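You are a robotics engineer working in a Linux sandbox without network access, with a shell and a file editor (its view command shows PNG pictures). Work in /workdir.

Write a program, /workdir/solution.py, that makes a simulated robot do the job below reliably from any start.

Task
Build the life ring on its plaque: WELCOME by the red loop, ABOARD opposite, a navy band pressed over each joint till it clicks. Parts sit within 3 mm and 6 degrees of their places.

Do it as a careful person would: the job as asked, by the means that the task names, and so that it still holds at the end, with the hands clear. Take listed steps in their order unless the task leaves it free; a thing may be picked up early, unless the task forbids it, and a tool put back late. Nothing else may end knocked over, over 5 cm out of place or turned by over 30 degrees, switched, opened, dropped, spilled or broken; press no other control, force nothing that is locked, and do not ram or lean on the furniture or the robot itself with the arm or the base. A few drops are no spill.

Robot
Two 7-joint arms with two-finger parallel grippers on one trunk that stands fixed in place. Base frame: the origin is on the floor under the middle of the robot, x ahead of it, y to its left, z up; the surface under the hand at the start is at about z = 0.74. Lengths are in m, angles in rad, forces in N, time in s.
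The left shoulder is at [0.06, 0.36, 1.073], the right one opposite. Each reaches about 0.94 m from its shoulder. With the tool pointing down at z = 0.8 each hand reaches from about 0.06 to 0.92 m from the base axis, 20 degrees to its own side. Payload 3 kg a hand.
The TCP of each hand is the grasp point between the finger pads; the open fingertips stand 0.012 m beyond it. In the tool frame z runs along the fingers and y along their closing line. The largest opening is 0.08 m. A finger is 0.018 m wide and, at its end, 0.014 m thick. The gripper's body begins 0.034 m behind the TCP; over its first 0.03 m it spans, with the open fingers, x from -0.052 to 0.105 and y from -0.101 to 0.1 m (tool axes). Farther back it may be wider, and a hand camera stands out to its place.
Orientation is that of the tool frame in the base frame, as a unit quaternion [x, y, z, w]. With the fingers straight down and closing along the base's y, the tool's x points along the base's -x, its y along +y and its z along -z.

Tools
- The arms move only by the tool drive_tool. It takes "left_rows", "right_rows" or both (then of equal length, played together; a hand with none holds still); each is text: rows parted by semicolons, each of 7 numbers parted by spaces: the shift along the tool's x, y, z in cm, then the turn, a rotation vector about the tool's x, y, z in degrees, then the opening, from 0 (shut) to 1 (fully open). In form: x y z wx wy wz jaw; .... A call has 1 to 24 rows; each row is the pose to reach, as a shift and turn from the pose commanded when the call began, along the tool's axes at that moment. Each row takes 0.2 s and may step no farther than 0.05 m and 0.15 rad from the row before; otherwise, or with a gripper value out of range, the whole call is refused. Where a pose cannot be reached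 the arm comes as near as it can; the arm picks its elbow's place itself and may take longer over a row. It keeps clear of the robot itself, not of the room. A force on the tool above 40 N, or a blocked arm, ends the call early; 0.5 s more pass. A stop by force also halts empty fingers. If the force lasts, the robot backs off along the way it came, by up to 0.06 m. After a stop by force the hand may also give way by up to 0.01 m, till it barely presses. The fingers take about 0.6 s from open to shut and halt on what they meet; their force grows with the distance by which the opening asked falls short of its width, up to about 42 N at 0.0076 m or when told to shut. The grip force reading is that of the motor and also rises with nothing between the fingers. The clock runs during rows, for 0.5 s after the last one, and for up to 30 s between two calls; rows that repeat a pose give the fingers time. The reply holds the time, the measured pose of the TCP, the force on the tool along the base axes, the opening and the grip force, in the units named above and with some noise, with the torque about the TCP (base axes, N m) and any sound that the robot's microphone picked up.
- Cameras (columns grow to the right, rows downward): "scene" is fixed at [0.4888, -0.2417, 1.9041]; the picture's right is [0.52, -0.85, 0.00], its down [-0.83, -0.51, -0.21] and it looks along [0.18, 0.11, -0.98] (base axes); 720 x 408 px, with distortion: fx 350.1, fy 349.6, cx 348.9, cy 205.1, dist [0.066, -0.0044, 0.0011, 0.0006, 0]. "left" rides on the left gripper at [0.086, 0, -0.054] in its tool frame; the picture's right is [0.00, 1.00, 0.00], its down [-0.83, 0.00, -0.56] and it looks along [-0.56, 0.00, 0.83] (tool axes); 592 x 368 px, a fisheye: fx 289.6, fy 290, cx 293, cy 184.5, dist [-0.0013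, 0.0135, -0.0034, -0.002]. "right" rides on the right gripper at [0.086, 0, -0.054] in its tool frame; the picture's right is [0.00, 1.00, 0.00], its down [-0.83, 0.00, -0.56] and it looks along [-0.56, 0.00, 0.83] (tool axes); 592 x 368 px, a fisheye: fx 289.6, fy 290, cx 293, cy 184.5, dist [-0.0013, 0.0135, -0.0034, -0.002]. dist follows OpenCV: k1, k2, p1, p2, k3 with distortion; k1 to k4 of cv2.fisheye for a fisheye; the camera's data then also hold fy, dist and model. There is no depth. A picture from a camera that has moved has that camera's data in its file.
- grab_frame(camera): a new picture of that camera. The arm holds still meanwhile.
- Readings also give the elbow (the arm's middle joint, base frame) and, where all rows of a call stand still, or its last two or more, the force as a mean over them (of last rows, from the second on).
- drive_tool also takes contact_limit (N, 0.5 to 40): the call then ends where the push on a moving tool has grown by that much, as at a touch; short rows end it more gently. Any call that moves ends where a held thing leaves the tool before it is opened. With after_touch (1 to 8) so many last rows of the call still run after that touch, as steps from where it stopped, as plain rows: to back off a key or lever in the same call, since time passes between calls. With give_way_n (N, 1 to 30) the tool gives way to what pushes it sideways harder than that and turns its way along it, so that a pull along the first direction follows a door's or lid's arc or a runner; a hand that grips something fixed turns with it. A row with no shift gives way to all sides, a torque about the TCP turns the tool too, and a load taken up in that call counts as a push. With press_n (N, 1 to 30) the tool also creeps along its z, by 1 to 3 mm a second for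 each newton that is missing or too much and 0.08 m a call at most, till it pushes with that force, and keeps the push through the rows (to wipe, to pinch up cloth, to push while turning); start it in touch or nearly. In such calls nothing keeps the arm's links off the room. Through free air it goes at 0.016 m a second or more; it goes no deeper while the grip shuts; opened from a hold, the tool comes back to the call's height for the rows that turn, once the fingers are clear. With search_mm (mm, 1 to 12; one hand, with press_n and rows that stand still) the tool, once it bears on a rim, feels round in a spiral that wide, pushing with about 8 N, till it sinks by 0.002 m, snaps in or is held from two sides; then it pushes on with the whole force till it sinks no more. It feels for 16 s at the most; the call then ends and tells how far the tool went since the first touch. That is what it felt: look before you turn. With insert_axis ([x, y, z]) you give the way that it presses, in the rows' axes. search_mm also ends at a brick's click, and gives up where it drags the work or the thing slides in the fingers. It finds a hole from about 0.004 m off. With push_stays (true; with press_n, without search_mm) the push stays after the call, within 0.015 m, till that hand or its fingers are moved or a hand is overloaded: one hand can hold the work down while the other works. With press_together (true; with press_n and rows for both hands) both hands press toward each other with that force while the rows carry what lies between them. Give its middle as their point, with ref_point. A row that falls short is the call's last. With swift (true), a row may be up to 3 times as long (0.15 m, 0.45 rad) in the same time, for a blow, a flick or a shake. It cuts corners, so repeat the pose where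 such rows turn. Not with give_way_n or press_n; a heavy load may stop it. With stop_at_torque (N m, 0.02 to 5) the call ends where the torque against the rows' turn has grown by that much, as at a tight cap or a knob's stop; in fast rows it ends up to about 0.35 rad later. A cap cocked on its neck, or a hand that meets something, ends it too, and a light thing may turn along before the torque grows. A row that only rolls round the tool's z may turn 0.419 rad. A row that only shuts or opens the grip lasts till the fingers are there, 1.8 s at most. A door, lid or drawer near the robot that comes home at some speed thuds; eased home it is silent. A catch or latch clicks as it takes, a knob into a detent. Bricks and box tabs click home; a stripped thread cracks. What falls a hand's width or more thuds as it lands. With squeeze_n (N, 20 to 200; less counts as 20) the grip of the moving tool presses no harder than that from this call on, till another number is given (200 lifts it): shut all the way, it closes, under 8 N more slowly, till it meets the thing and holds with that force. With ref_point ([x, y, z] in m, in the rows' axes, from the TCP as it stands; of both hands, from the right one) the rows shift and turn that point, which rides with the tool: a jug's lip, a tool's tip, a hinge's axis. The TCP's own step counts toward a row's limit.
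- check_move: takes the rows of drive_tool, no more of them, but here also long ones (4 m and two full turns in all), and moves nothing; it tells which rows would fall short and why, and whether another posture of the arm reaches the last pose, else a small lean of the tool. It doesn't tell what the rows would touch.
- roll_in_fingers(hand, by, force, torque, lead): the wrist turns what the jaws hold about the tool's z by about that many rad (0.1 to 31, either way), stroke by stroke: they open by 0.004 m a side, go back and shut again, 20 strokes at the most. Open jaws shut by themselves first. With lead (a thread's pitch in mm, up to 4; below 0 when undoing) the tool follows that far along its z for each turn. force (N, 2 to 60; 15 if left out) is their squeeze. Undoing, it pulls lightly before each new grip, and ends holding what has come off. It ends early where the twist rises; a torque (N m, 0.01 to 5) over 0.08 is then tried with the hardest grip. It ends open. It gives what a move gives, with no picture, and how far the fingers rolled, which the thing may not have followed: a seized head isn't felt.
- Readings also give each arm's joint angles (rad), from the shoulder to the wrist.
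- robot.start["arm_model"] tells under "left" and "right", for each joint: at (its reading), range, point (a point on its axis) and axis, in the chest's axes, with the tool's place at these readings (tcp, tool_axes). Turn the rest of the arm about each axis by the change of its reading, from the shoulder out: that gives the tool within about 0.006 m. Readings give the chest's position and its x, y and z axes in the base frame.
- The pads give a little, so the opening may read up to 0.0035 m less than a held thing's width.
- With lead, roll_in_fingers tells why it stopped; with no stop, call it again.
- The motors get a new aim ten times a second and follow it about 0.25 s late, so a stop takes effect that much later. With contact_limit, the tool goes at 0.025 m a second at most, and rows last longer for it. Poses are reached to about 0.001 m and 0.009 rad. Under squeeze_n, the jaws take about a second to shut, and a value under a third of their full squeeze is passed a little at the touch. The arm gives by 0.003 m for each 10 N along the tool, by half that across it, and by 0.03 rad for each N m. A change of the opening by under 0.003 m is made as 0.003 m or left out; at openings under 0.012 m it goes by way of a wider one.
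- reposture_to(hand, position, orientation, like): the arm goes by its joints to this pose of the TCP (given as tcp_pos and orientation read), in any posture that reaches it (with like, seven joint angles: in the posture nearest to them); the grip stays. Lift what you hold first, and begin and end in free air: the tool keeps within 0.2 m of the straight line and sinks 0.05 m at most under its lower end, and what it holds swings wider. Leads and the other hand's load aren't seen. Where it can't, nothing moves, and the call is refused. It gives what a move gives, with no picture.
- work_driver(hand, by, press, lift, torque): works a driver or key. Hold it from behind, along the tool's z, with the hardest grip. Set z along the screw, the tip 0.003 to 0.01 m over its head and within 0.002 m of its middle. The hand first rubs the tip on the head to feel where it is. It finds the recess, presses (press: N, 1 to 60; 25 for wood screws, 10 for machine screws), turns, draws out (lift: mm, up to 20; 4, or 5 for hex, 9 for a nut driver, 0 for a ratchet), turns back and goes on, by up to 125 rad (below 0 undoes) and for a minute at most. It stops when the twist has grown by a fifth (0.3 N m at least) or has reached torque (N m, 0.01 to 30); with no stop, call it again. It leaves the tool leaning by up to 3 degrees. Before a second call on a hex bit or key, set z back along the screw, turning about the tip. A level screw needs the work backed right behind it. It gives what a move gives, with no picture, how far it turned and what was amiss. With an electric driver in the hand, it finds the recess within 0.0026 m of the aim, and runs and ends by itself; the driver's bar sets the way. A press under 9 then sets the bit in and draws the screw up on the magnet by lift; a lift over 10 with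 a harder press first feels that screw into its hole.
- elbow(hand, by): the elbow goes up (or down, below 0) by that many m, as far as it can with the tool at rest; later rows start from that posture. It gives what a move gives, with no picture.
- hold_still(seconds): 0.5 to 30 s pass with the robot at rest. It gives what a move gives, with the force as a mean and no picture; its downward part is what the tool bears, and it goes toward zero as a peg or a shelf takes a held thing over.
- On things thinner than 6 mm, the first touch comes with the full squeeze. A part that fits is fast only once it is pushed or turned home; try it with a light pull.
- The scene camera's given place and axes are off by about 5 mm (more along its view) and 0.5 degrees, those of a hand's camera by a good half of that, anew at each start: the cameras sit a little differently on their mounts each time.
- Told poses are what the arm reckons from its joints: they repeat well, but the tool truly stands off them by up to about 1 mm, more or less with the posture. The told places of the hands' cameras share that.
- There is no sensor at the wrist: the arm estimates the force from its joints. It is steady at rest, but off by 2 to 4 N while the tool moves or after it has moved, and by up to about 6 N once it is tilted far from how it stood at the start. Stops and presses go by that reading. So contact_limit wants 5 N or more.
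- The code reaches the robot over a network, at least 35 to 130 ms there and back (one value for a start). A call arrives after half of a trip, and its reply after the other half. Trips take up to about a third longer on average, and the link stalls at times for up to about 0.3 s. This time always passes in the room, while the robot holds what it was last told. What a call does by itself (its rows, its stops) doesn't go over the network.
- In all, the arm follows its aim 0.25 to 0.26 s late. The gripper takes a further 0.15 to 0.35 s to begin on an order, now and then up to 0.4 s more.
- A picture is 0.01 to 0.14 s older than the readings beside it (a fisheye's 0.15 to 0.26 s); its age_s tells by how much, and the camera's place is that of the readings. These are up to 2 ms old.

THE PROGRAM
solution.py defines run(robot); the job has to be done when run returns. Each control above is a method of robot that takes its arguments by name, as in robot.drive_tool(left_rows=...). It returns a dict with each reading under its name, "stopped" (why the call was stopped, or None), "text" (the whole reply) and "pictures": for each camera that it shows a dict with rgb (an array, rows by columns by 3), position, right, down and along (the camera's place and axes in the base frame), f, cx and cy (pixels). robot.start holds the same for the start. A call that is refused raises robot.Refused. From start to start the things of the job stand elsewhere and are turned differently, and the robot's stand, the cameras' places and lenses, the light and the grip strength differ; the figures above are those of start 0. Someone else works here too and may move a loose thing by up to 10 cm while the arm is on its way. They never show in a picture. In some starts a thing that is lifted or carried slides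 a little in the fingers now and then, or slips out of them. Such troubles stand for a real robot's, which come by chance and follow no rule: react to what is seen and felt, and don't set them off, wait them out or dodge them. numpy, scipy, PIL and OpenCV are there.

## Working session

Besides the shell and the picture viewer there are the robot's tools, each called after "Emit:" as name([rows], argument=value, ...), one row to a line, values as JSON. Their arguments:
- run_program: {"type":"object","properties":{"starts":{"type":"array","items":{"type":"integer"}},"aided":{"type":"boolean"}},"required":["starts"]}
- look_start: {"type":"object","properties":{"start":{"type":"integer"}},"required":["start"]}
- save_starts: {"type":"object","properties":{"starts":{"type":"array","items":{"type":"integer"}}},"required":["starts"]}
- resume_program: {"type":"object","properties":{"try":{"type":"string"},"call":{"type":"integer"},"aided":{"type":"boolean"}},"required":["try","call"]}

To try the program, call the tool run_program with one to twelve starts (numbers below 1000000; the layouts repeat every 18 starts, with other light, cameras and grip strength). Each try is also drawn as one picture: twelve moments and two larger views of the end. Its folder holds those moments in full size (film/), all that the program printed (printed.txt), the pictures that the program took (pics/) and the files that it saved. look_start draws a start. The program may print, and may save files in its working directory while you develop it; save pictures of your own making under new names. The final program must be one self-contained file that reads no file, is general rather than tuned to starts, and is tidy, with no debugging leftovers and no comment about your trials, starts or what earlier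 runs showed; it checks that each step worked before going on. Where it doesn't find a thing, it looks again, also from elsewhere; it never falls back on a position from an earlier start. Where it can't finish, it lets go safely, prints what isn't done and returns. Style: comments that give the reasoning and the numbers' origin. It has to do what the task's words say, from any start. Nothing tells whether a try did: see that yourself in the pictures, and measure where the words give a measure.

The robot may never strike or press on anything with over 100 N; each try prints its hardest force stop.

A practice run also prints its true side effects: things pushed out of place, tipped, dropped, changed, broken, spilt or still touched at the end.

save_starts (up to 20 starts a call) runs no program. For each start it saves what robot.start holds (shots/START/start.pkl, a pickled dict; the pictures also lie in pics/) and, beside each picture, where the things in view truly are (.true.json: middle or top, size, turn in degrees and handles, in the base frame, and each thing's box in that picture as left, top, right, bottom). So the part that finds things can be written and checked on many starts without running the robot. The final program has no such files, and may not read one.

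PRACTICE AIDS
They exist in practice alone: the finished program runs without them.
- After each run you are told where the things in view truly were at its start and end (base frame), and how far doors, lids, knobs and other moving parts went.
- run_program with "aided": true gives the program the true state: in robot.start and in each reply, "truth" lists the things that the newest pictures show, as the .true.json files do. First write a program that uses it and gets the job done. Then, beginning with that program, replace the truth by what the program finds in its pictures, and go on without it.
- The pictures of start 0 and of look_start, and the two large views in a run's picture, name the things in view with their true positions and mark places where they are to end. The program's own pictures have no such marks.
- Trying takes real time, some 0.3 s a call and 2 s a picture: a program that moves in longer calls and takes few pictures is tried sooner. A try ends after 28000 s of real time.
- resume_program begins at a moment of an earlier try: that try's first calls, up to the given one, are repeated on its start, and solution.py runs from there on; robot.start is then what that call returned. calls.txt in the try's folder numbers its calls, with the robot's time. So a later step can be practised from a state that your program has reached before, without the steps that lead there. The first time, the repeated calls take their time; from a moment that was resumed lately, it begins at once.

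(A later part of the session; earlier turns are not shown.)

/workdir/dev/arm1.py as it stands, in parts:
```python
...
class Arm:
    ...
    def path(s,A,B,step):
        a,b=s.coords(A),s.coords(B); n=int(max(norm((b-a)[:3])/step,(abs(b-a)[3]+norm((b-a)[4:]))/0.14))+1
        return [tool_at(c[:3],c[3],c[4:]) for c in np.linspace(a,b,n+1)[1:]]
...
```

View /workdir/start0/pics/000_scene.png

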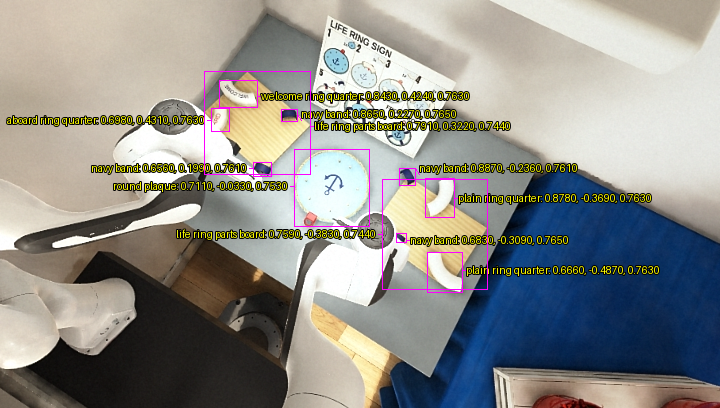

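Emit:
run_program(starts=[0,1,2,3,4,5,6,7,8], aided=true)

```text
start 0: the program ran to its end; ended at 19 s after 18 calls; force stops 0; side effects: none; picture: runs/006_start0/film.png
truly, at the start (base frame, m): round plaque middle [0.711, -0.033, 0.753], turned 90.0 degrees; welcome ring quarter middle [0.843, 0.424, 0.763], turned 93.0 degrees; aboard ring quarter middle [0.698, 0.431, 0.763], turned 174.0 degrees; plain ring quarter middle [0.878, -0.369, 0.763], turned 179.0 degrees; plain ring quarter middle [0.666, -0.487, 0.763], turned 68.0 degrees; navy band middle [0.865, 0.227, 0.765], turned 83.0 degrees; navy band middle [0.656, 0.199, 0.761], turned -126.0 degrees; navy band middle [0.887, -0.236, 0.761], turned -168.0 degrees; navy band middle [0.683, -0.309, 0.765], turned 46.0 degrees; life ring parts board middle [0.759, -0.383, 0.744], turned -94.0 degrees; life ring parts board middle [0.791, 0.322, 0.744], turned -101.0 degrees
truly, at the end (base frame, m): round plaque middle [0.711, -0.033, 0.753], turned 90.0 degrees; welcome ring quarter middle [0.843, 0.424, 0.763], turned 93.0 degrees; aboard ring quarter middle [0.698, 0.431, 0.763], turned 174.0 degrees; plain ring quarter middle [0.878, -0.369, 0.763], turned 179.0 degrees; plain ring quarter middle [0.666, -0.487, 0.763], turned 68.0 degrees; navy band middle [0.865, 0.227, 0.765], turned 83.0 degrees; navy band middle [0.656, 0.199, 0.761], turned -126.0 degrees; navy band middle [0.887, -0.236, 0.761], turned -168.0 degrees; navy band middle [0.683, -0.309, 0.765], turned 46.0 degrees; life ring parts board middle [0.759, -0.383, 0.744], turned -94.0 degrees

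start 1: the program ran to its end; ended at 17 s after 18 calls; force stops 0; side effects: none; picture: runs/006_start1/film.png
truly, at the start (base frame, m): round plaque middle [0.783, -0.029, 0.753], turned -94.0 degrees; welcome ring quarter middle [0.855, 0.364, 0.761], turned 77.0 degrees; aboard ring quarter middle [0.676, 0.446, 0.763], turned -28.0 degrees; plain ring quarter middle [0.883, -0.502, 0.763], turned -128.0 degrees; plain ring quarter middle [0.724, -0.46, 0.763], turned -84.0 degrees; navy band middle [0.827, 0.158, 0.761], turned 12.0 degrees; navy band middle [0.664, 0.166, 0.765], turned 108.0 degrees; navy band middle [0.795, -0.203, 0.753], turned 14.0 degrees; navy band middle [0.708, -0.25, 0.765], turned -101.0 degrees; life ring parts board middle [0.78, -0.38, 0.744], turned -90.0 degrees; life ring parts board middle [0.732, 0.298, 0.744], turned -83.0 degrees
truly, at the end (base frame, m): round plaque middle [0.783, -0.029, 0.753], turned -94.0 degrees; welcome ring quarter middle [0.855, 0.364, 0.761], turned 77.0 degrees; aboard ring quarter middle [0.676, 0.446, 0.763], turned -28.0 degrees; plain ring quarter middle [0.883, -0.502, 0.763], turned -128.0 degrees; plain ring quarter middle [0.724, -0.46, 0.763], turned -84.0 degrees; navy band middle [0.827, 0.158, 0.761], turned 12.0 degrees; navy band middle [0.664, 0.166, 0.765], turned 108.0 degrees; navy band middle [0.795, -0.203, 0.753], turned 14.0 degrees; navy band middle [0.708, -0.25, 0.765], turned -101.0 degrees; life ring parts board middle [0.78, -0.38, 0.744], turned -90.0 degrees; life ring parts board middle [0.732, 0.298, 0.744], turned -83.0 degrees

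start 2: the program ran to its end; ended at 19 s after 18 calls; force stops 0; side effects: none; picture: runs/006_start2/film.png
truly, at the start (base frame, m): round plaque middle [0.617, 0.066, 0.753], turned -87.0 degrees; welcome ring quarter middle [0.662, 0.473, 0.763], turned -118.0 degrees; aboard ring quarter middle [0.51, 0.479, 0.761], turned -120.0 degrees; plain ring quarter middle [0.692, -0.347, 0.763], turned -57.0 degrees; plain ring quarter middle [0.562, -0.349, 0.763], turned 89.0 degrees; navy band middle [0.755, 0.27, 0.761], turned -26.0 degrees; navy band middle [0.609, 0.254, 0.761], turned 61.0 degrees; navy band middle [0.74, -0.213, 0.765], turned 179.0 degrees; navy band middle [0.598, -0.141, 0.761], turned -84.0 degrees; life ring parts board middle [0.639, 0.399, 0.744], turned -93.0 degrees; life ring parts board middle [0.646, -0.303, 0.744], turned -94.0 degrees
truly, at the end (base frame, m): round plaque middle [0.617, 0.066, 0.753], turned -87.0 degrees; welcome ring quarter middle [0.662, 0.473, 0.763], turned -118.0 degrees; aboard ring quarter middle [0.51, 0.479, 0.761], turned -120.0 degrees; plain ring quarter middle [0.692, -0.347, 0.763], turned -57.0 degrees; plain ring quarter middle [0.562, -0.349, 0.763], turned 89.0 degrees; navy band middle [0.755, 0.27, 0.761], turned -26.0 degrees; navy band middle [0.609, 0.254, 0.761], turned 61.0 degrees; navy band middle [0.74, -0.213, 0.765], turned 179.0 degrees; navy band middle [0.598, -0.141, 0.761], turned -84.0 degrees; life ring parts board middle [0.646, -0.303, 0.744], turned -94.0 degrees; life ring parts board middle [0.639, 0.399, 0.744], turned -93.0 degrees; leaflet middle [0.91, 0.065, 0.873], turned -90.0 degrees

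start 3: the program ran to its end; ended at 18 s after 18 calls; force stops 0; side effects: none; picture: runs/006_start3/film.png
truly, at the start (base frame, m): round plaque middle [0.667, -0.03, 0.753], turned 87.0 degrees; welcome ring quarter middle [0.867, 0.427, 0.763], turned -104.0 degrees; aboard ring quarter middle [0.676, 0.384, 0.763], turned -30.0 degrees; plain ring quarter middle [0.83, -0.505, 0.763], turned -21.0 degrees; plain ring quarter middle [0.673, -0.502, 0.763], turned 78.0 degrees; navy band middle [0.843, 0.164, 0.765], turned -167.0 degrees; navy band middle [0.66, 0.194, 0.761], turned -92.0 degrees; navy band middle [0.809, -0.363, 0.765], turned 0.0 degrees; navy band middle [0.687, -0.246, 0.761], turned -14.0 degrees; life ring parts board middle [0.777, 0.289, 0.744], turned -90.0 degrees; life ring parts board middle [0.74, -0.408, 0.744], turned -86.0 degrees
truly, at the end (base frame, m): round plaque middle [0.667, -0.03, 0.753], turned 87.0 degrees; welcome ring quarter middle [0.867, 0.427, 0.763], turned -104.0 degrees; aboard ring quarter middle [0.676, 0.384, 0.763], turned -30.0 degrees; plain ring quarter middle [0.83, -0.505, 0.763], turned -21.0 degrees; plain ring quarter middle [0.673, -0.502, 0.763], turned 78.0 degrees; navy band middle [0.843, 0.164, 0.765], turned -167.0 degrees; navy band middle [0.66, 0.194, 0.761], turned -92.0 degrees; navy band middle [0.809, -0.363, 0.765], turned 0.0 degrees; navy band middle [0.687, -0.246, 0.761], turned -14.0 degrees; life ring parts board middle [0.74, -0.408, 0.744], turned -86.0 degrees

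start 4: the program ran to its end; ended at 18 s after 18 calls; force stops 0; side effects: none; picture: runs/006_start4/film.png
truly, at the start (base frame, m): round plaque middle [0.752, -0.043, 0.753], turned -88.0 degrees; welcome ring quarter middle [0.858, 0.324, 0.763], turned -22.0 degrees; aboard ring quarter middle [0.667, 0.393, 0.763], turned 77.0 degrees; plain ring quarter middle [0.858, -0.469, 0.763], turned -99.0 degrees; plain ring quarter middle [0.693, -0.435, 0.763], turned -2.0 degrees; navy band middle [0.835, 0.192, 0.761], turned -83.0 degrees; navy band middle [0.677, 0.267, 0.765], turned -100.0 degrees; navy band middle [0.849, -0.264, 0.765], turned -44.0 degrees; navy band middle [0.723, -0.304, 0.765], turned 169.0 degrees; life ring parts board middle [0.756, 0.35, 0.744], turned -92.0 degrees; life ring parts board middle [0.803, -0.4, 0.744], turned -99.0 degrees
truly, at the end (base frame, m): round plaque middle [0.752, -0.043, 0.753], turned -88.0 degrees; welcome ring quarter middle [0.858, 0.324, 0.763], turned -22.0 degrees; aboard ring quarter middle [0.667, 0.393, 0.763], turned 77.0 degrees; plain ring quarter middle [0.858, -0.469, 0.763], turned -99.0 degrees; plain ring quarter middle [0.693, -0.435, 0.763], turned -2.0 degrees; navy band middle [0.835, 0.192, 0.761], turned -83.0 degrees; navy band middle [0.677, 0.267, 0.765], turned -100.0 degrees; navy band middle [0.849, -0.264, 0.765], turned -44.0 degrees; navy band middle [0.723, -0.304, 0.765], turned 169.0 degrees; life ring parts board middle [0.803, -0.4, 0.744], turned -99.0 degrees; life ring parts board middle [0.756, 0.35, 0.744], turned -92.0 degrees

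start 5: the program ran to its end; ended at 19 s after 18 calls; force stops 0; side effects: none; picture: runs/006_start5/film.png
truly, at the start (base frame, m): round plaque middle [0.647, 0.059, 0.753], turned -88.0 degrees; welcome ring quarter middle [0.78, 0.457, 0.763], turned 132.0 degrees; aboard ring quarter middle [0.599, 0.46, 0.763], turned 143.0 degrees; plain ring quarter middle [0.785, -0.371, 0.763], turned -125.0 degrees; plain ring quarter middle [0.603, -0.417, 0.763], turned -153.0 degrees; navy band middle [0.725, 0.326, 0.765], turned -58.0 degrees; navy band middle [0.582, 0.274, 0.761], turned 110.0 degrees; navy band middle [0.81, -0.187, 0.761], turned 161.0 degrees; navy band middle [0.596, -0.129, 0.761], turned -159.0 degrees; life ring parts board middle [0.703, 0.418, 0.744], turned -93.0 degrees; life ring parts board middle [0.699, -0.274, 0.744], turned -87.0 degrees; leaflet middle [0.96, 0.065, 0.873], turned -90.0 degrees
truly, at the end (base frame, m): round plaque middle [0.647, 0.059, 0.753], turned -88.0 degrees; welcome ring quarter middle [0.78, 0.457, 0.763], turned 132.0 degrees; aboard ring quarter middle [0.599, 0.46, 0.763], turned 143.0 degrees; plain ring quarter middle [0.785, -0.371, 0.763], turned -125.0 degrees; plain ring quarter middle [0.603, -0.417, 0.763], turned -153.0 degrees; navy band middle [0.725, 0.326, 0.765], turned -58.0 degrees; navy band middle [0.582, 0.274, 0.761], turned 110.0 degrees; navy band middle [0.81, -0.187, 0.761], turned 161.0 degrees; navy band middle [0.596, -0.129, 0.761], turned -159.0 degrees; life ring parts board middle [0.699, -0.274, 0.744], turned -87.0 degrees; life ring parts board middle [0.703, 0.418, 0.744], turned -93.0 degrees; leaflet middle [0.96, 0.065,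 0.873], turned -90.0 degrees

start 6: the program ran to its end; ended at 18 s after 18 calls; force stops 0; side effects: none; picture: runs/006_start6/film.png
truly, at the start (base frame, m): round plaque middle [0.718, 0.03, 0.753], turned -77.0 degrees; welcome ring quarter middle [0.836, 0.519, 0.763], turned 45.0 degrees; aboard ring quarter middle [0.655, 0.471, 0.763], turned -49.0 degrees; plain ring quarter middle [0.839, -0.407, 0.761], turned 129.0 degrees; plain ring quarter middle [0.629, -0.44, 0.763], turned -94.0 degrees; navy band middle [0.749, 0.261, 0.765], turned -161.0 degrees; navy band middle [0.629, 0.276, 0.761], turned 146.0 degrees; navy band middle [0.706, -0.177, 0.761], turned -173.0 degrees; navy band middle [0.632, -0.183, 0.761], turned -177.0 degrees; life ring parts board middle [0.697, -0.329, 0.744], turned -83.0 degrees; life ring parts board middle [0.73, 0.369, 0.744], turned -89.0 degrees
truly, at the end (base frame, m): round plaque middle [0.718, 0.03, 0.753], turned -77.0 degrees; welcome ring quarter middle [0.836, 0.519, 0.763], turned 45.0 degrees; aboard ring quarter middle [0.655, 0.471, 0.763], turned -49.0 degrees; plain ring quarter middle [0.839, -0.407, 0.761], turned 129.0 degrees; plain ring quarter middle [0.629, -0.44, 0.763], turned -94.0 degrees; navy band middle [0.749, 0.261, 0.765], turned -161.0 degrees; navy band middle [0.629, 0.276, 0.761], turned 146.0 degrees; navy band middle [0.706, -0.177, 0.761], turned -173.0 degrees; navy band middle [0.632, -0.183, 0.761], turned -177.0 degrees; life ring parts board middle [0.697, -0.329, 0.744], turned -83.0 degrees; life ring parts board middle [0.73, 0.369, 0.744], turned -89.0 degrees

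start 7: the program ran to its end; ended at 19 s after 18 calls; force stops 0; side effects: none; picture: runs/006_start7/film.png
truly, at the start (base frame, m): round plaque middle [0.699, 0.006, 0.753], turned -97.0 degrees; welcome ring quarter middle [0.792, 0.416, 0.763], turned -87.0 degrees; aboard ring quarter middle [0.655, 0.456, 0.763], turned 35.0 degrees; plain ring quarter middle [0.854, -0.447, 0.763], turned 81.0 degrees; plain ring quarter middle [0.673, -0.406, 0.763], turned 93.0 degrees; navy band middle [0.794, 0.261, 0.765], turned -132.0 degrees; navy band middle [0.642, 0.247, 0.765], turned -60.0 degrees; navy band middle [0.849, -0.304, 0.765], turned 108.0 degrees; navy band middle [0.715, -0.232, 0.765], turned -142.0 degrees; life ring parts board middle [0.729, 0.353, 0.744], turned -87.0 degrees; life ring parts board middle [0.754, -0.332, 0.744], turned -97.0 degrees
truly, at the end (base frame, m): round plaque middle [0.699, 0.006, 0.753], turned -97.0 degrees; welcome ring quarter middle [0.792, 0.416, 0.763], turned -87.0 degrees; aboard ring quarter middle [0.655, 0.456, 0.763], turned 35.0 degrees; plain ring quarter middle [0.854, -0.447, 0.763], turned 81.0 degrees; plain ring quarter middle [0.673, -0.406, 0.763], turned 93.0 degrees; navy band middle [0.794, 0.261, 0.765], turned -132.0 degrees; navy band middle [0.642, 0.247, 0.765], turned -60.0 degrees; navy band middle [0.849, -0.304, 0.765], turned 108.0 degrees; navy band middle [0.715, -0.232, 0.765], turned -142.0 degrees; life ring parts board middle [0.754, -0.332, 0.744], turned -97.0 degrees; life ring parts board middle [0.729, 0.353, 0.744], turned -87.0 degrees

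start 8: the program ran to its end; ended at 18 s after 18 calls; force stops 0; side effects: none; picture: runs/006_start8/film.png
truly, at the start (base frame, m): round plaque middle [0.598, 0.056, 0.753], turned -88.0 degrees; welcome ring quarter middle [0.674, 0.53, 0.763], turned 100.0 degrees; aboard ring quarter middle [0.528, 0.512, 0.763], turned 94.0 degrees; plain ring quarter middle [0.655, -0.418, 0.763], turned 96.0 degrees; plain ring quarter middle [0.535, -0.409, 0.763], turned -69.0 degrees; navy band middle [0.7, 0.376, 0.765], turned -62.0 degrees; navy band middle [0.543, 0.273, 0.765], turned -47.0 degrees; navy band middle [0.737, -0.148, 0.761], turned -48.0 degrees; navy band middle [0.517, -0.172, 0.765], turned -138.0 degrees; life ring parts board middle [0.607, 0.421, 0.744], turned -76.0 degrees; life ring parts board middle [0.613, -0.283, 0.744], turned -88.0 degrees; leaflet middle [0.901, 0.127, 0.873], turned -92.0 degrees
truly, at the end (base frame, m): round plaque middle [0.598, 0.056, 0.753], turned -88.0 degrees; welcome ring quarter middle [0.674, 0.53, 0.763], turned 100.0 degrees; aboard ring quarter middle [0.528, 0.512, 0.763], turned 94.0 degrees; plain ring quarter middle [0.655, -0.418, 0.763], turned 96.0 degrees; plain ring quarter middle [0.535, -0.409, 0.763], turned -69.0 degrees; navy band middle [0.7, 0.376, 0.765], turned -62.0 degrees; navy band middle [0.543, 0.273, 0.765], turned -47.0 degrees; navy band middle [0.737, -0.148, 0.761], turned -48.0 degrees; navy band middle [0.517, -0.172, 0.765], turned -138.0 degrees; life ring parts board middle [0.613, -0.283, 0.744], turned -88.0 degrees; life ring parts board middle [0.607, 0.421, 0.744], turned -76.0 degrees; leaflet middle [0.901, 0.127, 0.873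], turned -92.0 degrees
```

Emit:
run_program(starts=[9,10,11,12,13,14,15,16,17], aided=true)

```text
start 9: the program ran to its end; ended at 19 s after 18 calls; force stops 0; side effects: none; picture: runs/007_start9/film.png
truly, at the start (base frame, m): round plaque middle [0.738, 0.007, 0.753], turned 92.0 degrees; welcome ring quarter middle [0.844, 0.44, 0.763], turned -69.0 degrees; aboard ring quarter middle [0.68, 0.441, 0.763], turned 68.0 degrees; plain ring quarter middle [0.81, -0.434, 0.763], turned 140.0 degrees; plain ring quarter middle [0.68, -0.449, 0.763], turned 92.0 degrees; navy band middle [0.895, 0.32, 0.765], turned 99.0 degrees; navy band middle [0.762, 0.325, 0.765], turned -137.0 degrees; navy band middle [0.847, -0.271, 0.761], turned 142.0 degrees; navy band middle [0.662, -0.247, 0.765], turned -124.0 degrees; life ring parts board middle [0.729, -0.315, 0.744], turned -91.0 degrees; life ring parts board middle [0.769, 0.367, 0.744], turned -68.0 degrees
truly, at the end (base frame, m): round plaque middle [0.738, 0.007, 0.753], turned 92.0 degrees; welcome ring quarter middle [0.844, 0.44, 0.763], turned -69.0 degrees; aboard ring quarter middle [0.68, 0.441, 0.763], turned 68.0 degrees; plain ring quarter middle [0.81, -0.434, 0.763], turned 140.0 degrees; plain ring quarter middle [0.68, -0.449, 0.763], turned 92.0 degrees; navy band middle [0.895, 0.32, 0.765], turned 99.0 degrees; navy band middle [0.762, 0.325, 0.765], turned -137.0 degrees; navy band middle [0.847, -0.271, 0.761], turned 142.0 degrees; navy band middle [0.662, -0.247, 0.765], turned -124.0 degrees; life ring parts board middle [0.729, -0.315, 0.744], turned -91.0 degrees; leaflet middle [1.01, -0.054, 0.873], turned -93.0 degrees

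start 10: the program ran to its end; ended at 19 s after 18 calls; force stops 0; side effects: none; picture: runs/007_start10/film.png
truly, at the start (base frame, m): round plaque middle [0.668, -0.031, 0.753], turned 94.0 degrees; welcome ring quarter middle [0.799, 0.359, 0.762], turned 30.0 degrees; aboard ring quarter middle [0.557, 0.395, 0.763], turned 3.0 degrees; plain ring quarter middle [0.775, -0.452, 0.763], turned -151.0 degrees; plain ring quarter middle [0.596, -0.396, 0.763], turned -155.0 degrees; navy band middle [0.758, 0.168, 0.761], turned -79.0 degrees; navy band middle [0.594, 0.296, 0.765], turned 86.0 degrees; navy band middle [0.808, -0.315, 0.761], turned -22.0 degrees; navy band middle [0.673, -0.236, 0.765], turned 86.0 degrees; life ring parts board middle [0.691, -0.36, 0.744], turned -93.0 degrees; life ring parts board middle [0.665, 0.326, 0.744], turned -97.0 degrees
truly, at the end (base frame, m): round plaque middle [0.668, -0.031, 0.753], turned 94.0 degrees; welcome ring quarter middle [0.799, 0.359, 0.762], turned 30.0 degrees; aboard ring quarter middle [0.557, 0.395, 0.763], turned 3.0 degrees; plain ring quarter middle [0.775, -0.452, 0.763], turned -151.0 degrees; plain ring quarter middle [0.596, -0.396, 0.763], turned -155.0 degrees; navy band middle [0.758, 0.168, 0.761], turned -79.0 degrees; navy band middle [0.594, 0.296, 0.765], turned 86.0 degrees; navy band middle [0.808, -0.315, 0.761], turned -22.0 degrees; navy band middle [0.673, -0.236, 0.765], turned 86.0 degrees; life ring parts board middle [0.691, -0.36, 0.744], turned -93.0 degrees; life ring parts board middle [0.665, 0.326, 0.744], turned -97.0 degrees; leaflet middle [0.939, 0.003, 0.873], turned -90.0 degrees

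start 11: the program ran to its end; ended at 21 s after 18 calls; force stops 0; side effects: none; picture: runs/007_start11/film.png
truly, at the start (base frame, m): round plaque middle [0.608, 0.043, 0.753], turned 98.0 degrees; welcome ring quarter middle [0.826, 0.5, 0.762], turned -161.0 degrees; aboard ring quarter middle [0.611, 0.339, 0.763], turned -3.0 degrees; plain ring quarter middle [0.818, -0.339, 0.763], turned -86.0 degrees; plain ring quarter middle [0.676, -0.35, 0.763], turned 16.0 degrees; navy band middle [0.787, 0.332, 0.765], turned -50.0 degrees; navy band middle [0.664, 0.25, 0.765], turned 63.0 degrees; navy band middle [0.766, -0.187, 0.765], turned -3.0 degrees; navy band middle [0.626, -0.218, 0.761], turned 9.0 degrees; life ring parts board middle [0.749, -0.283, 0.744], turned -86.0 degrees; life ring parts board middle [0.696, 0.385, 0.744], turned -91.0 degrees; leaflet middle [0.973, 0.141, 0.873], turned -98.0 degrees
truly, at the end (base frame, m): round plaque middle [0.608, 0.043, 0.753], turned 98.0 degrees; welcome ring quarter middle [0.826, 0.5, 0.762], turned -161.0 degrees; aboard ring quarter middle [0.611, 0.339, 0.763], turned -3.0 degrees; plain ring quarter middle [0.818, -0.339, 0.763], turned -86.0 degrees; plain ring quarter middle [0.676, -0.35, 0.763], turned 16.0 degrees; navy band middle [0.787, 0.332, 0.765], turned -50.0 degrees; navy band middle [0.664, 0.25, 0.765], turned 63.0 degrees; navy band middle [0.766, -0.187, 0.765], turned -3.0 degrees; navy band middle [0.626, -0.218, 0.761], turned 9.0 degrees; life ring parts board middle [0.749, -0.283, 0.744], turned -86.0 degrees; life ring parts board middle [0.696, 0.385, 0.744], turned -91.0 degrees

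start 12: the program ran to its end; ended at 18 s after 18 calls; force stops 0; side effects: none; picture: runs/007_start12/film.png
truly, at the start (base frame, m): round plaque middle [0.691, 0.043, 0.753], turned -87.0 degrees; welcome ring quarter middle [0.826, 0.495, 0.763], turned 173.0 degrees; aboard ring quarter middle [0.709, 0.428, 0.763], turned 171.0 degrees; plain ring quarter middle [0.789, -0.405, 0.763], turned 46.0 degrees; plain ring quarter middle [0.629, -0.332, 0.763], turned 62.0 degrees; navy band middle [0.765, 0.251, 0.761], turned 63.0 degrees; navy band middle [0.635, 0.325, 0.765], turned 17.0 degrees; navy band middle [0.822, -0.147, 0.765], turned -167.0 degrees; navy band middle [0.603, -0.162, 0.761], turned -34.0 degrees; life ring parts board middle [0.7, 0.414, 0.744], turned -104.0 degrees; life ring parts board middle [0.715, -0.275, 0.744], turned -90.0 degrees
truly, at the end (base frame, m): round plaque middle [0.691, 0.043, 0.753], turned -87.0 degrees; welcome ring quarter middle [0.826, 0.495, 0.763], turned 173.0 degrees; aboard ring quarter middle [0.709, 0.428, 0.763], turned 171.0 degrees; plain ring quarter middle [0.789, -0.405, 0.763], turned 46.0 degrees; plain ring quarter middle [0.629, -0.332, 0.763], turned 62.0 degrees; navy band middle [0.765, 0.251, 0.761], turned 63.0 degrees; navy band middle [0.635, 0.325, 0.765], turned 17.0 degrees; navy band middle [0.822, -0.147, 0.765], turned -167.0 degrees; navy band middle [0.603, -0.162, 0.761], turned -34.0 degrees; life ring parts board middle [0.715, -0.275, 0.744], turned -90.0 degrees; life ring parts board middle [0.7, 0.414, 0.744], turned -104.0 degrees

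start 13: the program ran to its end; ended at 19 s after 18 calls; force stops 0; side effects: none; picture: runs/007_start13/film.png
truly, at the start (base frame, m): round plaque middle [0.743, 0.056, 0.753], turned -95.0 degrees; welcome ring quarter middle [0.88, 0.55, 0.763], turned -68.0 degrees; aboard ring quarter middle [0.715, 0.477, 0.763], turned -32.0 degrees; plain ring quarter middle [0.881, -0.348, 0.763], turned -124.0 degrees; plain ring quarter middle [0.686, -0.435, 0.763], turned 72.0 degrees; navy band middle [0.818, 0.264, 0.765], turned -22.0 degrees; navy band middle [0.653, 0.362, 0.761], turned -28.0 degrees; navy band middle [0.805, -0.22, 0.765], turned -12.0 degrees; navy band middle [0.692, -0.151, 0.765], turned -1.0 degrees; life ring parts board middle [0.782, 0.413, 0.744], turned -93.0 degrees; life ring parts board middle [0.784, -0.29, 0.744], turned -91.0 degrees
truly, at the end (base frame, m): round plaque middle [0.743, 0.056, 0.753], turned -95.0 degrees; welcome ring quarter middle [0.88, 0.55, 0.763], turned -68.0 degrees; aboard ring quarter middle [0.715, 0.477, 0.763], turned -32.0 degrees; plain ring quarter middle [0.881, -0.348, 0.763], turned -124.0 degrees; plain ring quarter middle [0.686, -0.435, 0.763], turned 72.0 degrees; navy band middle [0.818, 0.264, 0.765], turned -22.0 degrees; navy band middle [0.653, 0.362, 0.761], turned -28.0 degrees; navy band middle [0.805, -0.22, 0.765], turned -12.0 degrees; navy band middle [0.692, -0.151, 0.765], turned -1.0 degrees; life ring parts board middle [0.784, -0.29, 0.744], turned -91.0 degrees
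truly, parts that move: left small pail handle turns from 0 (shut) to 266 (open) degrees: -0 at the start, -0 to -0 on the way, -0 at the end

start 14: the program ran to its end; ended at 19 s after 18 calls; force stops 0; side effects: none; picture: runs/007_start14/film.png
truly, at the start (base frame, m): round plaque middle [0.666, -0.049, 0.753], turned -90.0 degrees; welcome ring quarter middle [0.754, 0.441, 0.763], turned 86.0 degrees; aboard ring quarter middle [0.61, 0.46, 0.763], turned -15.0 degrees; plain ring quarter middle [0.764, -0.463, 0.763], turned -107.0 degrees; plain ring quarter middle [0.607, -0.401, 0.763], turned -37.0 degrees; navy band middle [0.763, 0.24, 0.765], turned -86.0 degrees; navy band middle [0.558, 0.156, 0.761], turned 137.0 degrees; navy band middle [0.793, -0.308, 0.765], turned 143.0 degrees; navy band middle [0.637, -0.232, 0.765], turned 106.0 degrees; life ring parts board middle [0.682, -0.387, 0.744], turned -98.0 degrees; life ring parts board middle [0.672, 0.31, 0.744], turned -90.0 degrees
truly, at the end (base frame, m): round plaque middle [0.666, -0.049, 0.753], turned -90.0 degrees; welcome ring quarter middle [0.754, 0.441, 0.763], turned 86.0 degrees; aboard ring quarter middle [0.61, 0.46, 0.763], turned -15.0 degrees; plain ring quarter middle [0.764, -0.463, 0.763], turned -107.0 degrees; plain ring quarter middle [0.607, -0.401, 0.763], turned -37.0 degrees; navy band middle [0.763, 0.24, 0.765], turned -86.0 degrees; navy band middle [0.558, 0.156, 0.761], turned 137.0 degrees; navy band middle [0.793, -0.308, 0.765], turned 143.0 degrees; navy band middle [0.637, -0.232, 0.765], turned 106.0 degrees; life ring parts board middle [0.672, 0.31, 0.744], turned -90.0 degrees; life ring parts board middle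 [0.682, -0.387, 0.744], turned -98.0 degrees; leaflet middle [0.958, -0.04, 0.873], turned -91.0 degrees

start 15: the program ran to its end; ended at 19 s after 18 calls; force stops 0; side effects: none; picture: runs/007_start15/film.png
truly, at the start (base frame, m): round plaque middle [0.733, 0.052, 0.753], turned -96.0 degrees; welcome ring quarter middle [0.822, 0.504, 0.763], turned -1.0 degrees; aboard ring quarter middle [0.652, 0.5, 0.763], turned 115.0 degrees; plain ring quarter middle [0.904, -0.327, 0.763], turned -174.0 degrees; plain ring quarter middle [0.75, -0.325, 0.763], turned -93.0 degrees; navy band middle [0.83, 0.305, 0.765], turned -38.0 degrees; navy band middle [0.695, 0.277, 0.765], turned 99.0 degrees; navy band middle [0.841, -0.171, 0.765], turned -114.0 degrees; navy band middle [0.711, -0.171, 0.765], turned -55.0 degrees; life ring parts board middle [0.803, -0.268, 0.744], turned -93.0 degrees; life ring parts board middle [0.726, 0.409, 0.744], turned -70.0 degrees
truly, at the end (base frame, m): round plaque middle [0.733, 0.052, 0.753], turned -96.0 degrees; welcome ring quarter middle [0.822, 0.504, 0.763], turned -1.0 degrees; aboard ring quarter middle [0.652, 0.5, 0.763], turned 115.0 degrees; plain ring quarter middle [0.904, -0.327, 0.763], turned -174.0 degrees; plain ring quarter middle [0.75, -0.325, 0.763], turned -93.0 degrees; navy band middle [0.83, 0.305, 0.765], turned -38.0 degrees; navy band middle [0.695, 0.277, 0.765], turned 99.0 degrees; navy band middle [0.841, -0.171, 0.765], turned -114.0 degrees; navy band middle [0.711, -0.171, 0.765], turned -55.0 degrees; life ring parts board middle [0.803, -0.268, 0.744], turned -93.0 degrees; life ring parts board middle [0.726, 0.409, 0.744], turned -70.0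 degrees
truly, parts that move: left small pail handle turns from 0 (shut) to 266 (open) degrees: -0 at the start, -0 to -0 on the way, -0 at the end

start 16: the program ran to its end; ended at 18 s after 18 calls; force stops 0; side effects: none; picture: runs/007_start16/film.png
truly, at the start (base frame, m): round plaque middle [0.663, -0.033, 0.753], turned 85.0 degrees; welcome ring quarter middle [0.814, 0.41, 0.763], turned -165.0 degrees; aboard ring quarter middle [0.634, 0.424, 0.763], turned 177.0 degrees; plain ring quarter middle [0.674, -0.348, 0.763], turned -179.0 degrees; plain ring quarter middle [0.604, -0.466, 0.763], turned 3.0 degrees; navy band middle [0.833, 0.256, 0.765], turned 97.0 degrees; navy band middle [0.695, 0.234, 0.765], turned -48.0 degrees; navy band middle [0.841, -0.294, 0.765], turned -99.0 degrees; navy band middle [0.62, -0.258, 0.765], turned -155.0 degrees; life ring parts board middle [0.726, -0.361, 0.744], turned -90.0 degrees; life ring parts board middle [0.718, 0.336, 0.744], turned -82.0 degrees
truly, at the end (base frame, m): round plaque middle [0.663, -0.033, 0.753], turned 85.0 degrees; welcome ring quarter middle [0.814, 0.41, 0.763], turned -165.0 degrees; aboard ring quarter middle [0.634, 0.424, 0.763], turned 177.0 degrees; plain ring quarter middle [0.674, -0.348, 0.763], turned -179.0 degrees; plain ring quarter middle [0.604, -0.466, 0.763], turned 3.0 degrees; navy band middle [0.833, 0.256, 0.765], turned 97.0 degrees; navy band middle [0.695, 0.234, 0.765], turned -48.0 degrees; navy band middle [0.841, -0.294, 0.765], turned -99.0 degrees; navy band middle [0.62, -0.258, 0.765], turned -155.0 degrees; life ring parts board middle [0.726, -0.361, 0.744], turned -90.0 degrees; life ring parts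 board middle [0.718, 0.336, 0.744], turned -82.0 degrees; leaflet middle [0.982, -0.027, 0.873], turned -91.0 degrees

start 17: the program ran to its end; ended at 19 s after 18 calls; force stops 0; side effects: none; picture: runs/007_start17/film.png
truly, at the start (base frame, m): round plaque middle [0.746, -0.06, 0.753], turned -88.0 degrees; welcome ring quarter middle [0.865, 0.424, 0.762], turned -136.0 degrees; aboard ring quarter middle [0.683, 0.393, 0.763], turned 56.0 degrees; plain ring quarter middle [0.864, -0.494, 0.763], turned -156.0 degrees; plain ring quarter middle [0.686, -0.503, 0.763], turned -96.0 degrees; navy band middle [0.83, 0.178, 0.761], turned -84.0 degrees; navy band middle [0.638, 0.184, 0.753], turned -80.0 degrees; navy band middle [0.892, -0.267, 0.765], turned -52.0 degrees; navy band middle [0.704, -0.268, 0.761], turned -56.0 degrees; life ring parts board middle [0.752, 0.325, 0.744], turned -80.0 degrees; life ring parts board middle [0.795, -0.375, 0.744], turned -96.0 degrees
truly, at the end (base frame, m): round plaque middle [0.746, -0.06, 0.753], turned -88.0 degrees; welcome ring quarter middle [0.865, 0.424, 0.762], turned -136.0 degrees; aboard ring quarter middle [0.683, 0.393, 0.763], turned 56.0 degrees; plain ring quarter middle [0.864, -0.494, 0.763], turned -156.0 degrees; plain ring quarter middle [0.686, -0.503, 0.763], turned -96.0 degrees; navy band middle [0.83, 0.178, 0.761], turned -84.0 degrees; navy band middle [0.638, 0.184, 0.753], turned -80.0 degrees; navy band middle [0.892, -0.267, 0.765], turned -52.0 degrees; navy band middle [0.704, -0.268, 0.761], turned -56.0 degrees; life ring parts board middle [0.795, -0.375, 0.744], turned -96.0 degrees; life ring parts board middle [0.752, 0.325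, 0.744], turned -80.0 degrees
```

```bash
cd /workdir && ls runs/006_start0 runs/006_start0/pics && cat runs/006_start0/printed.txt && cat > dev/logs.py <<'EOF'
import pickle,cv2,glob,numpy as np
def load(d):
    out=[]
    with open(d+'/log.pkl','rb') as f:
        while True:
            try: n,kw,rep=pickle.load(f)
            except EOFError: break
            if isinstance(rep,dict):
                for p in rep.get('pictures',{}).values(): p['rgb']=cv2.imdecode(p['rgb'],1)
            out.append((n,kw,rep))
    return out
def survey_dir(n): return glob.glob('/workdir/runs/00[67]_start%d'%n)[0]
def montage(ims,cols,out):
    ims=list(ims)
    while len(ims)%cols: ims.append(ims[0]*0)
    cv2.imwrite(out,np.vstack([np.hstack(ims[i:i+cols]) for i in range(0,len(ims),cols)])[:,:,::-1])
EOF
python3 -c "
import sys; sys.path.insert(0,'dev')
from logs import *
L=load(survey_dir(14))
ims=[list(r['pictures'].values())[0]['rgb'][::-1,::-1] for n,k,r in L if n=='grab_frame']
montage(ims,3,'tmp/a.png')
print(L[1][2]['text']); print(L[1][2].keys())
"
```

```text
runs/006_start0:
calls.txt
film
film.png
log.pkl
pics
printed.txt
solution.py

runs/006_start0/pics:
000_left.json
000_left.png
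000_right.json
000_right.png
000_scene.json
000_scene.png
002_left.json
002_left.png
004_right.json
004_right.png
007_left.json
007_left.png
009_left.json
009_left.png
011_left.json
011_left.png
014_left.json
014_left.png
016_right.json
016_right.png
018_right.json
018_right.png
021_right.json
021_right.png
clock: 1.9
left_tcp_pos: [0.42, 0.2997, 1.0296]
left_orientation: [-0.001, 1.0, 0.001, 0.003]
left_contact_force: [0.5, -0.4, 1.1]
left_torque: [0.25, 0.08, 0.2]
left_width: 0.08
left_grasp_force: 0.0
left_joint angles: [0.368, -0.532, -0.199, 2.7, -0.127, 0.965, 0.271]
left_elbow: [-0.0188, 0.408, 1.386]
right_tcp_pos: [0.5719, -0.3217, 1.0158]
right_orientation: [0.0, 1.0, 0.0, 0.0]
right_contact_force: [0.9, -0.1, 0.5]
right_torque: [-0.04, 0.02, 0.0]
right_width: 0.08
right_grasp_force: 0.0
right_joint angles: [0.052, -0.037, 0.023, 2.264, 0.002, 0.915, 0.073]
right_elbow: [0.1309, -0.3542, 1.3923]
chest position: [0.0001, -0.0, 1.0731]
chest axes: [[1.0, 0.0001, 0.0], [-0.0001, 1.0, 0.0], [0.0, 0.0, 1.0]]
dict_keys(['stopped', 'text', 'clock', 'left_tcp_pos', 'left_orientation', 'left_contact_force', 'left_torque', 'left_width', 'left_grasp_force', 'left_joint angles', 'left_elbow', 'right_tcp_pos', 'right_orientation', 'right_contact_force', 'right_torque', 'right_width', 'right_grasp_force', 'right_joint angles', 'right_elbow', 'chest position', 'chest axes', 'truth', 'pictures'])
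```

View /workdir/tmp/a.png

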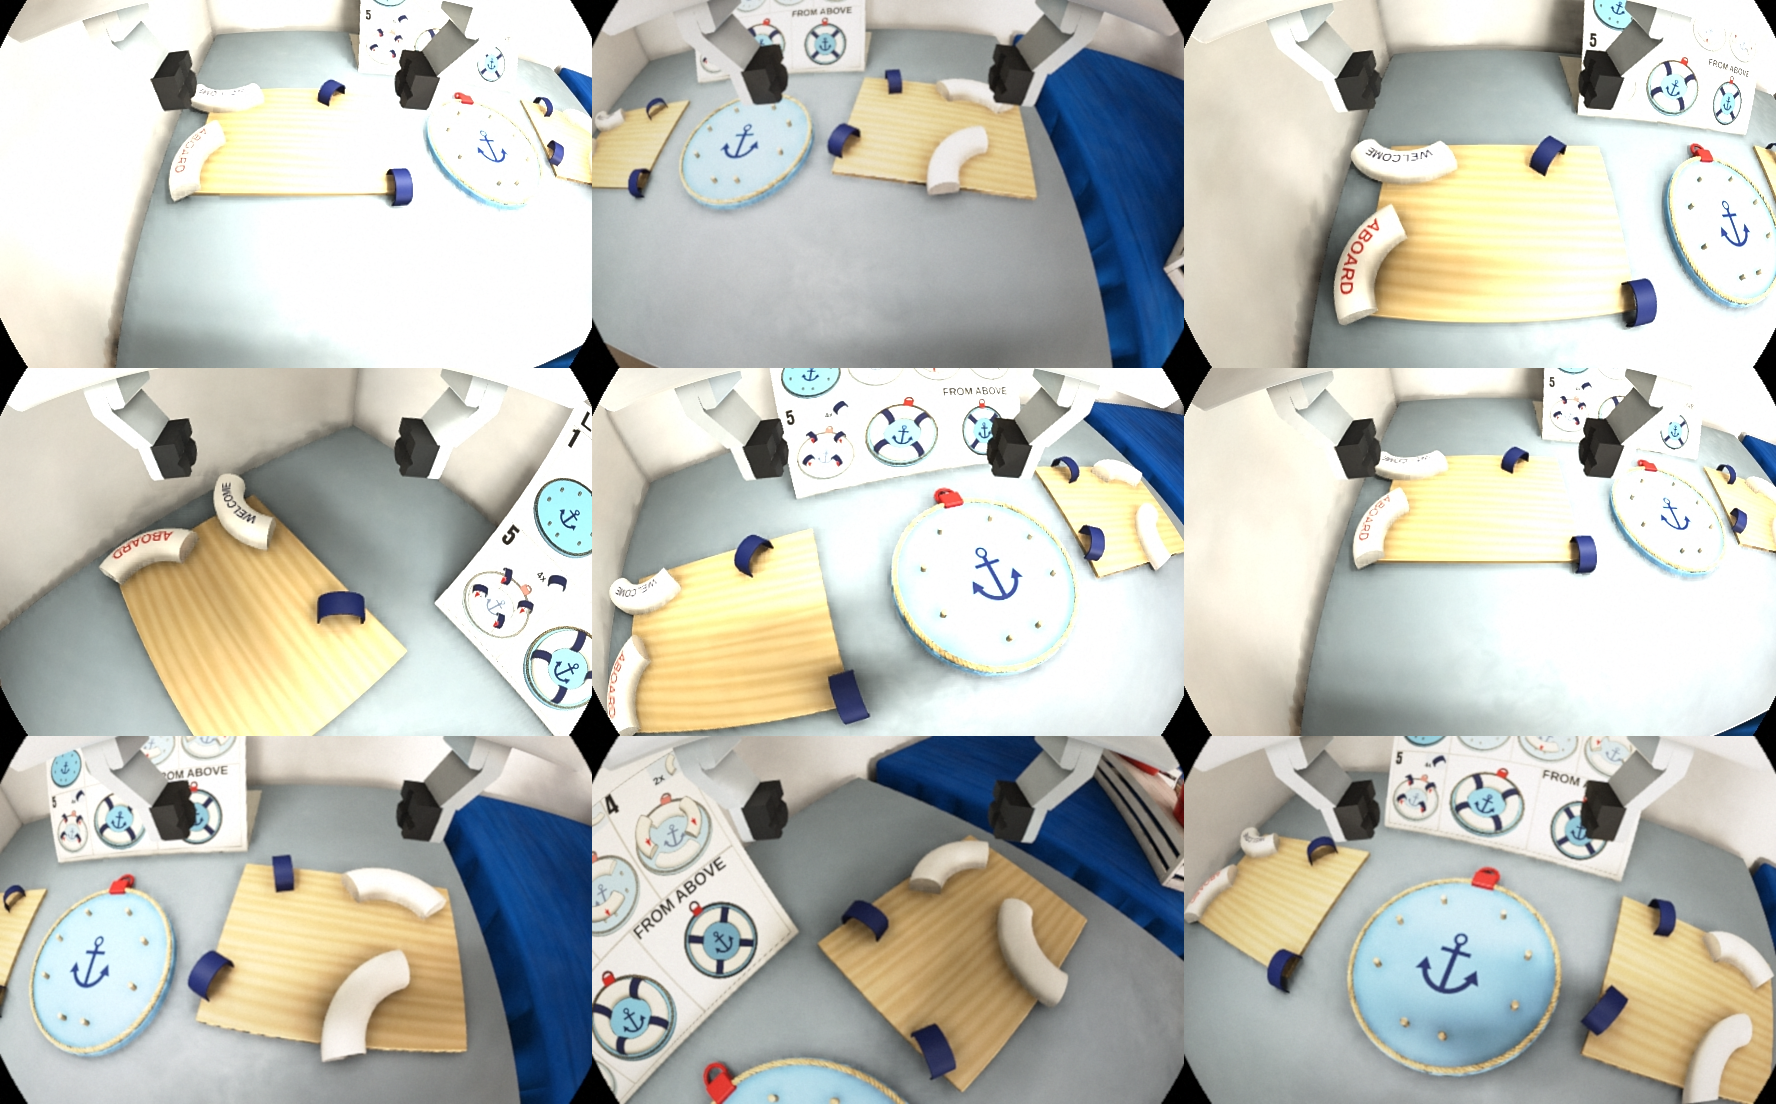

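```bash
cd /workdir && python3 -c "
import sys; sys.path.insert(0,'dev')
from logs import *
A=[];B=[]
for s in range(18):
    L=load(survey_dir(s))
    ims=[cv2.resize(list(r['pictures'].values())[0]['rgb'][::-1,::-1],None,fx=.75,fy=.75,interpolation=cv2.INTER_AREA) for n,k,r in L if n=='grab_frame']
    for im in ims: cv2.putText(im,str(s),(5,20),0,.6,(255,0,0),2)
    A.append(ims[2]);B.append(ims[6])
montage(A,4,'tmp/a.png');montage(B,4,'tmp/b.png')
"
```

```text
(no output)
```

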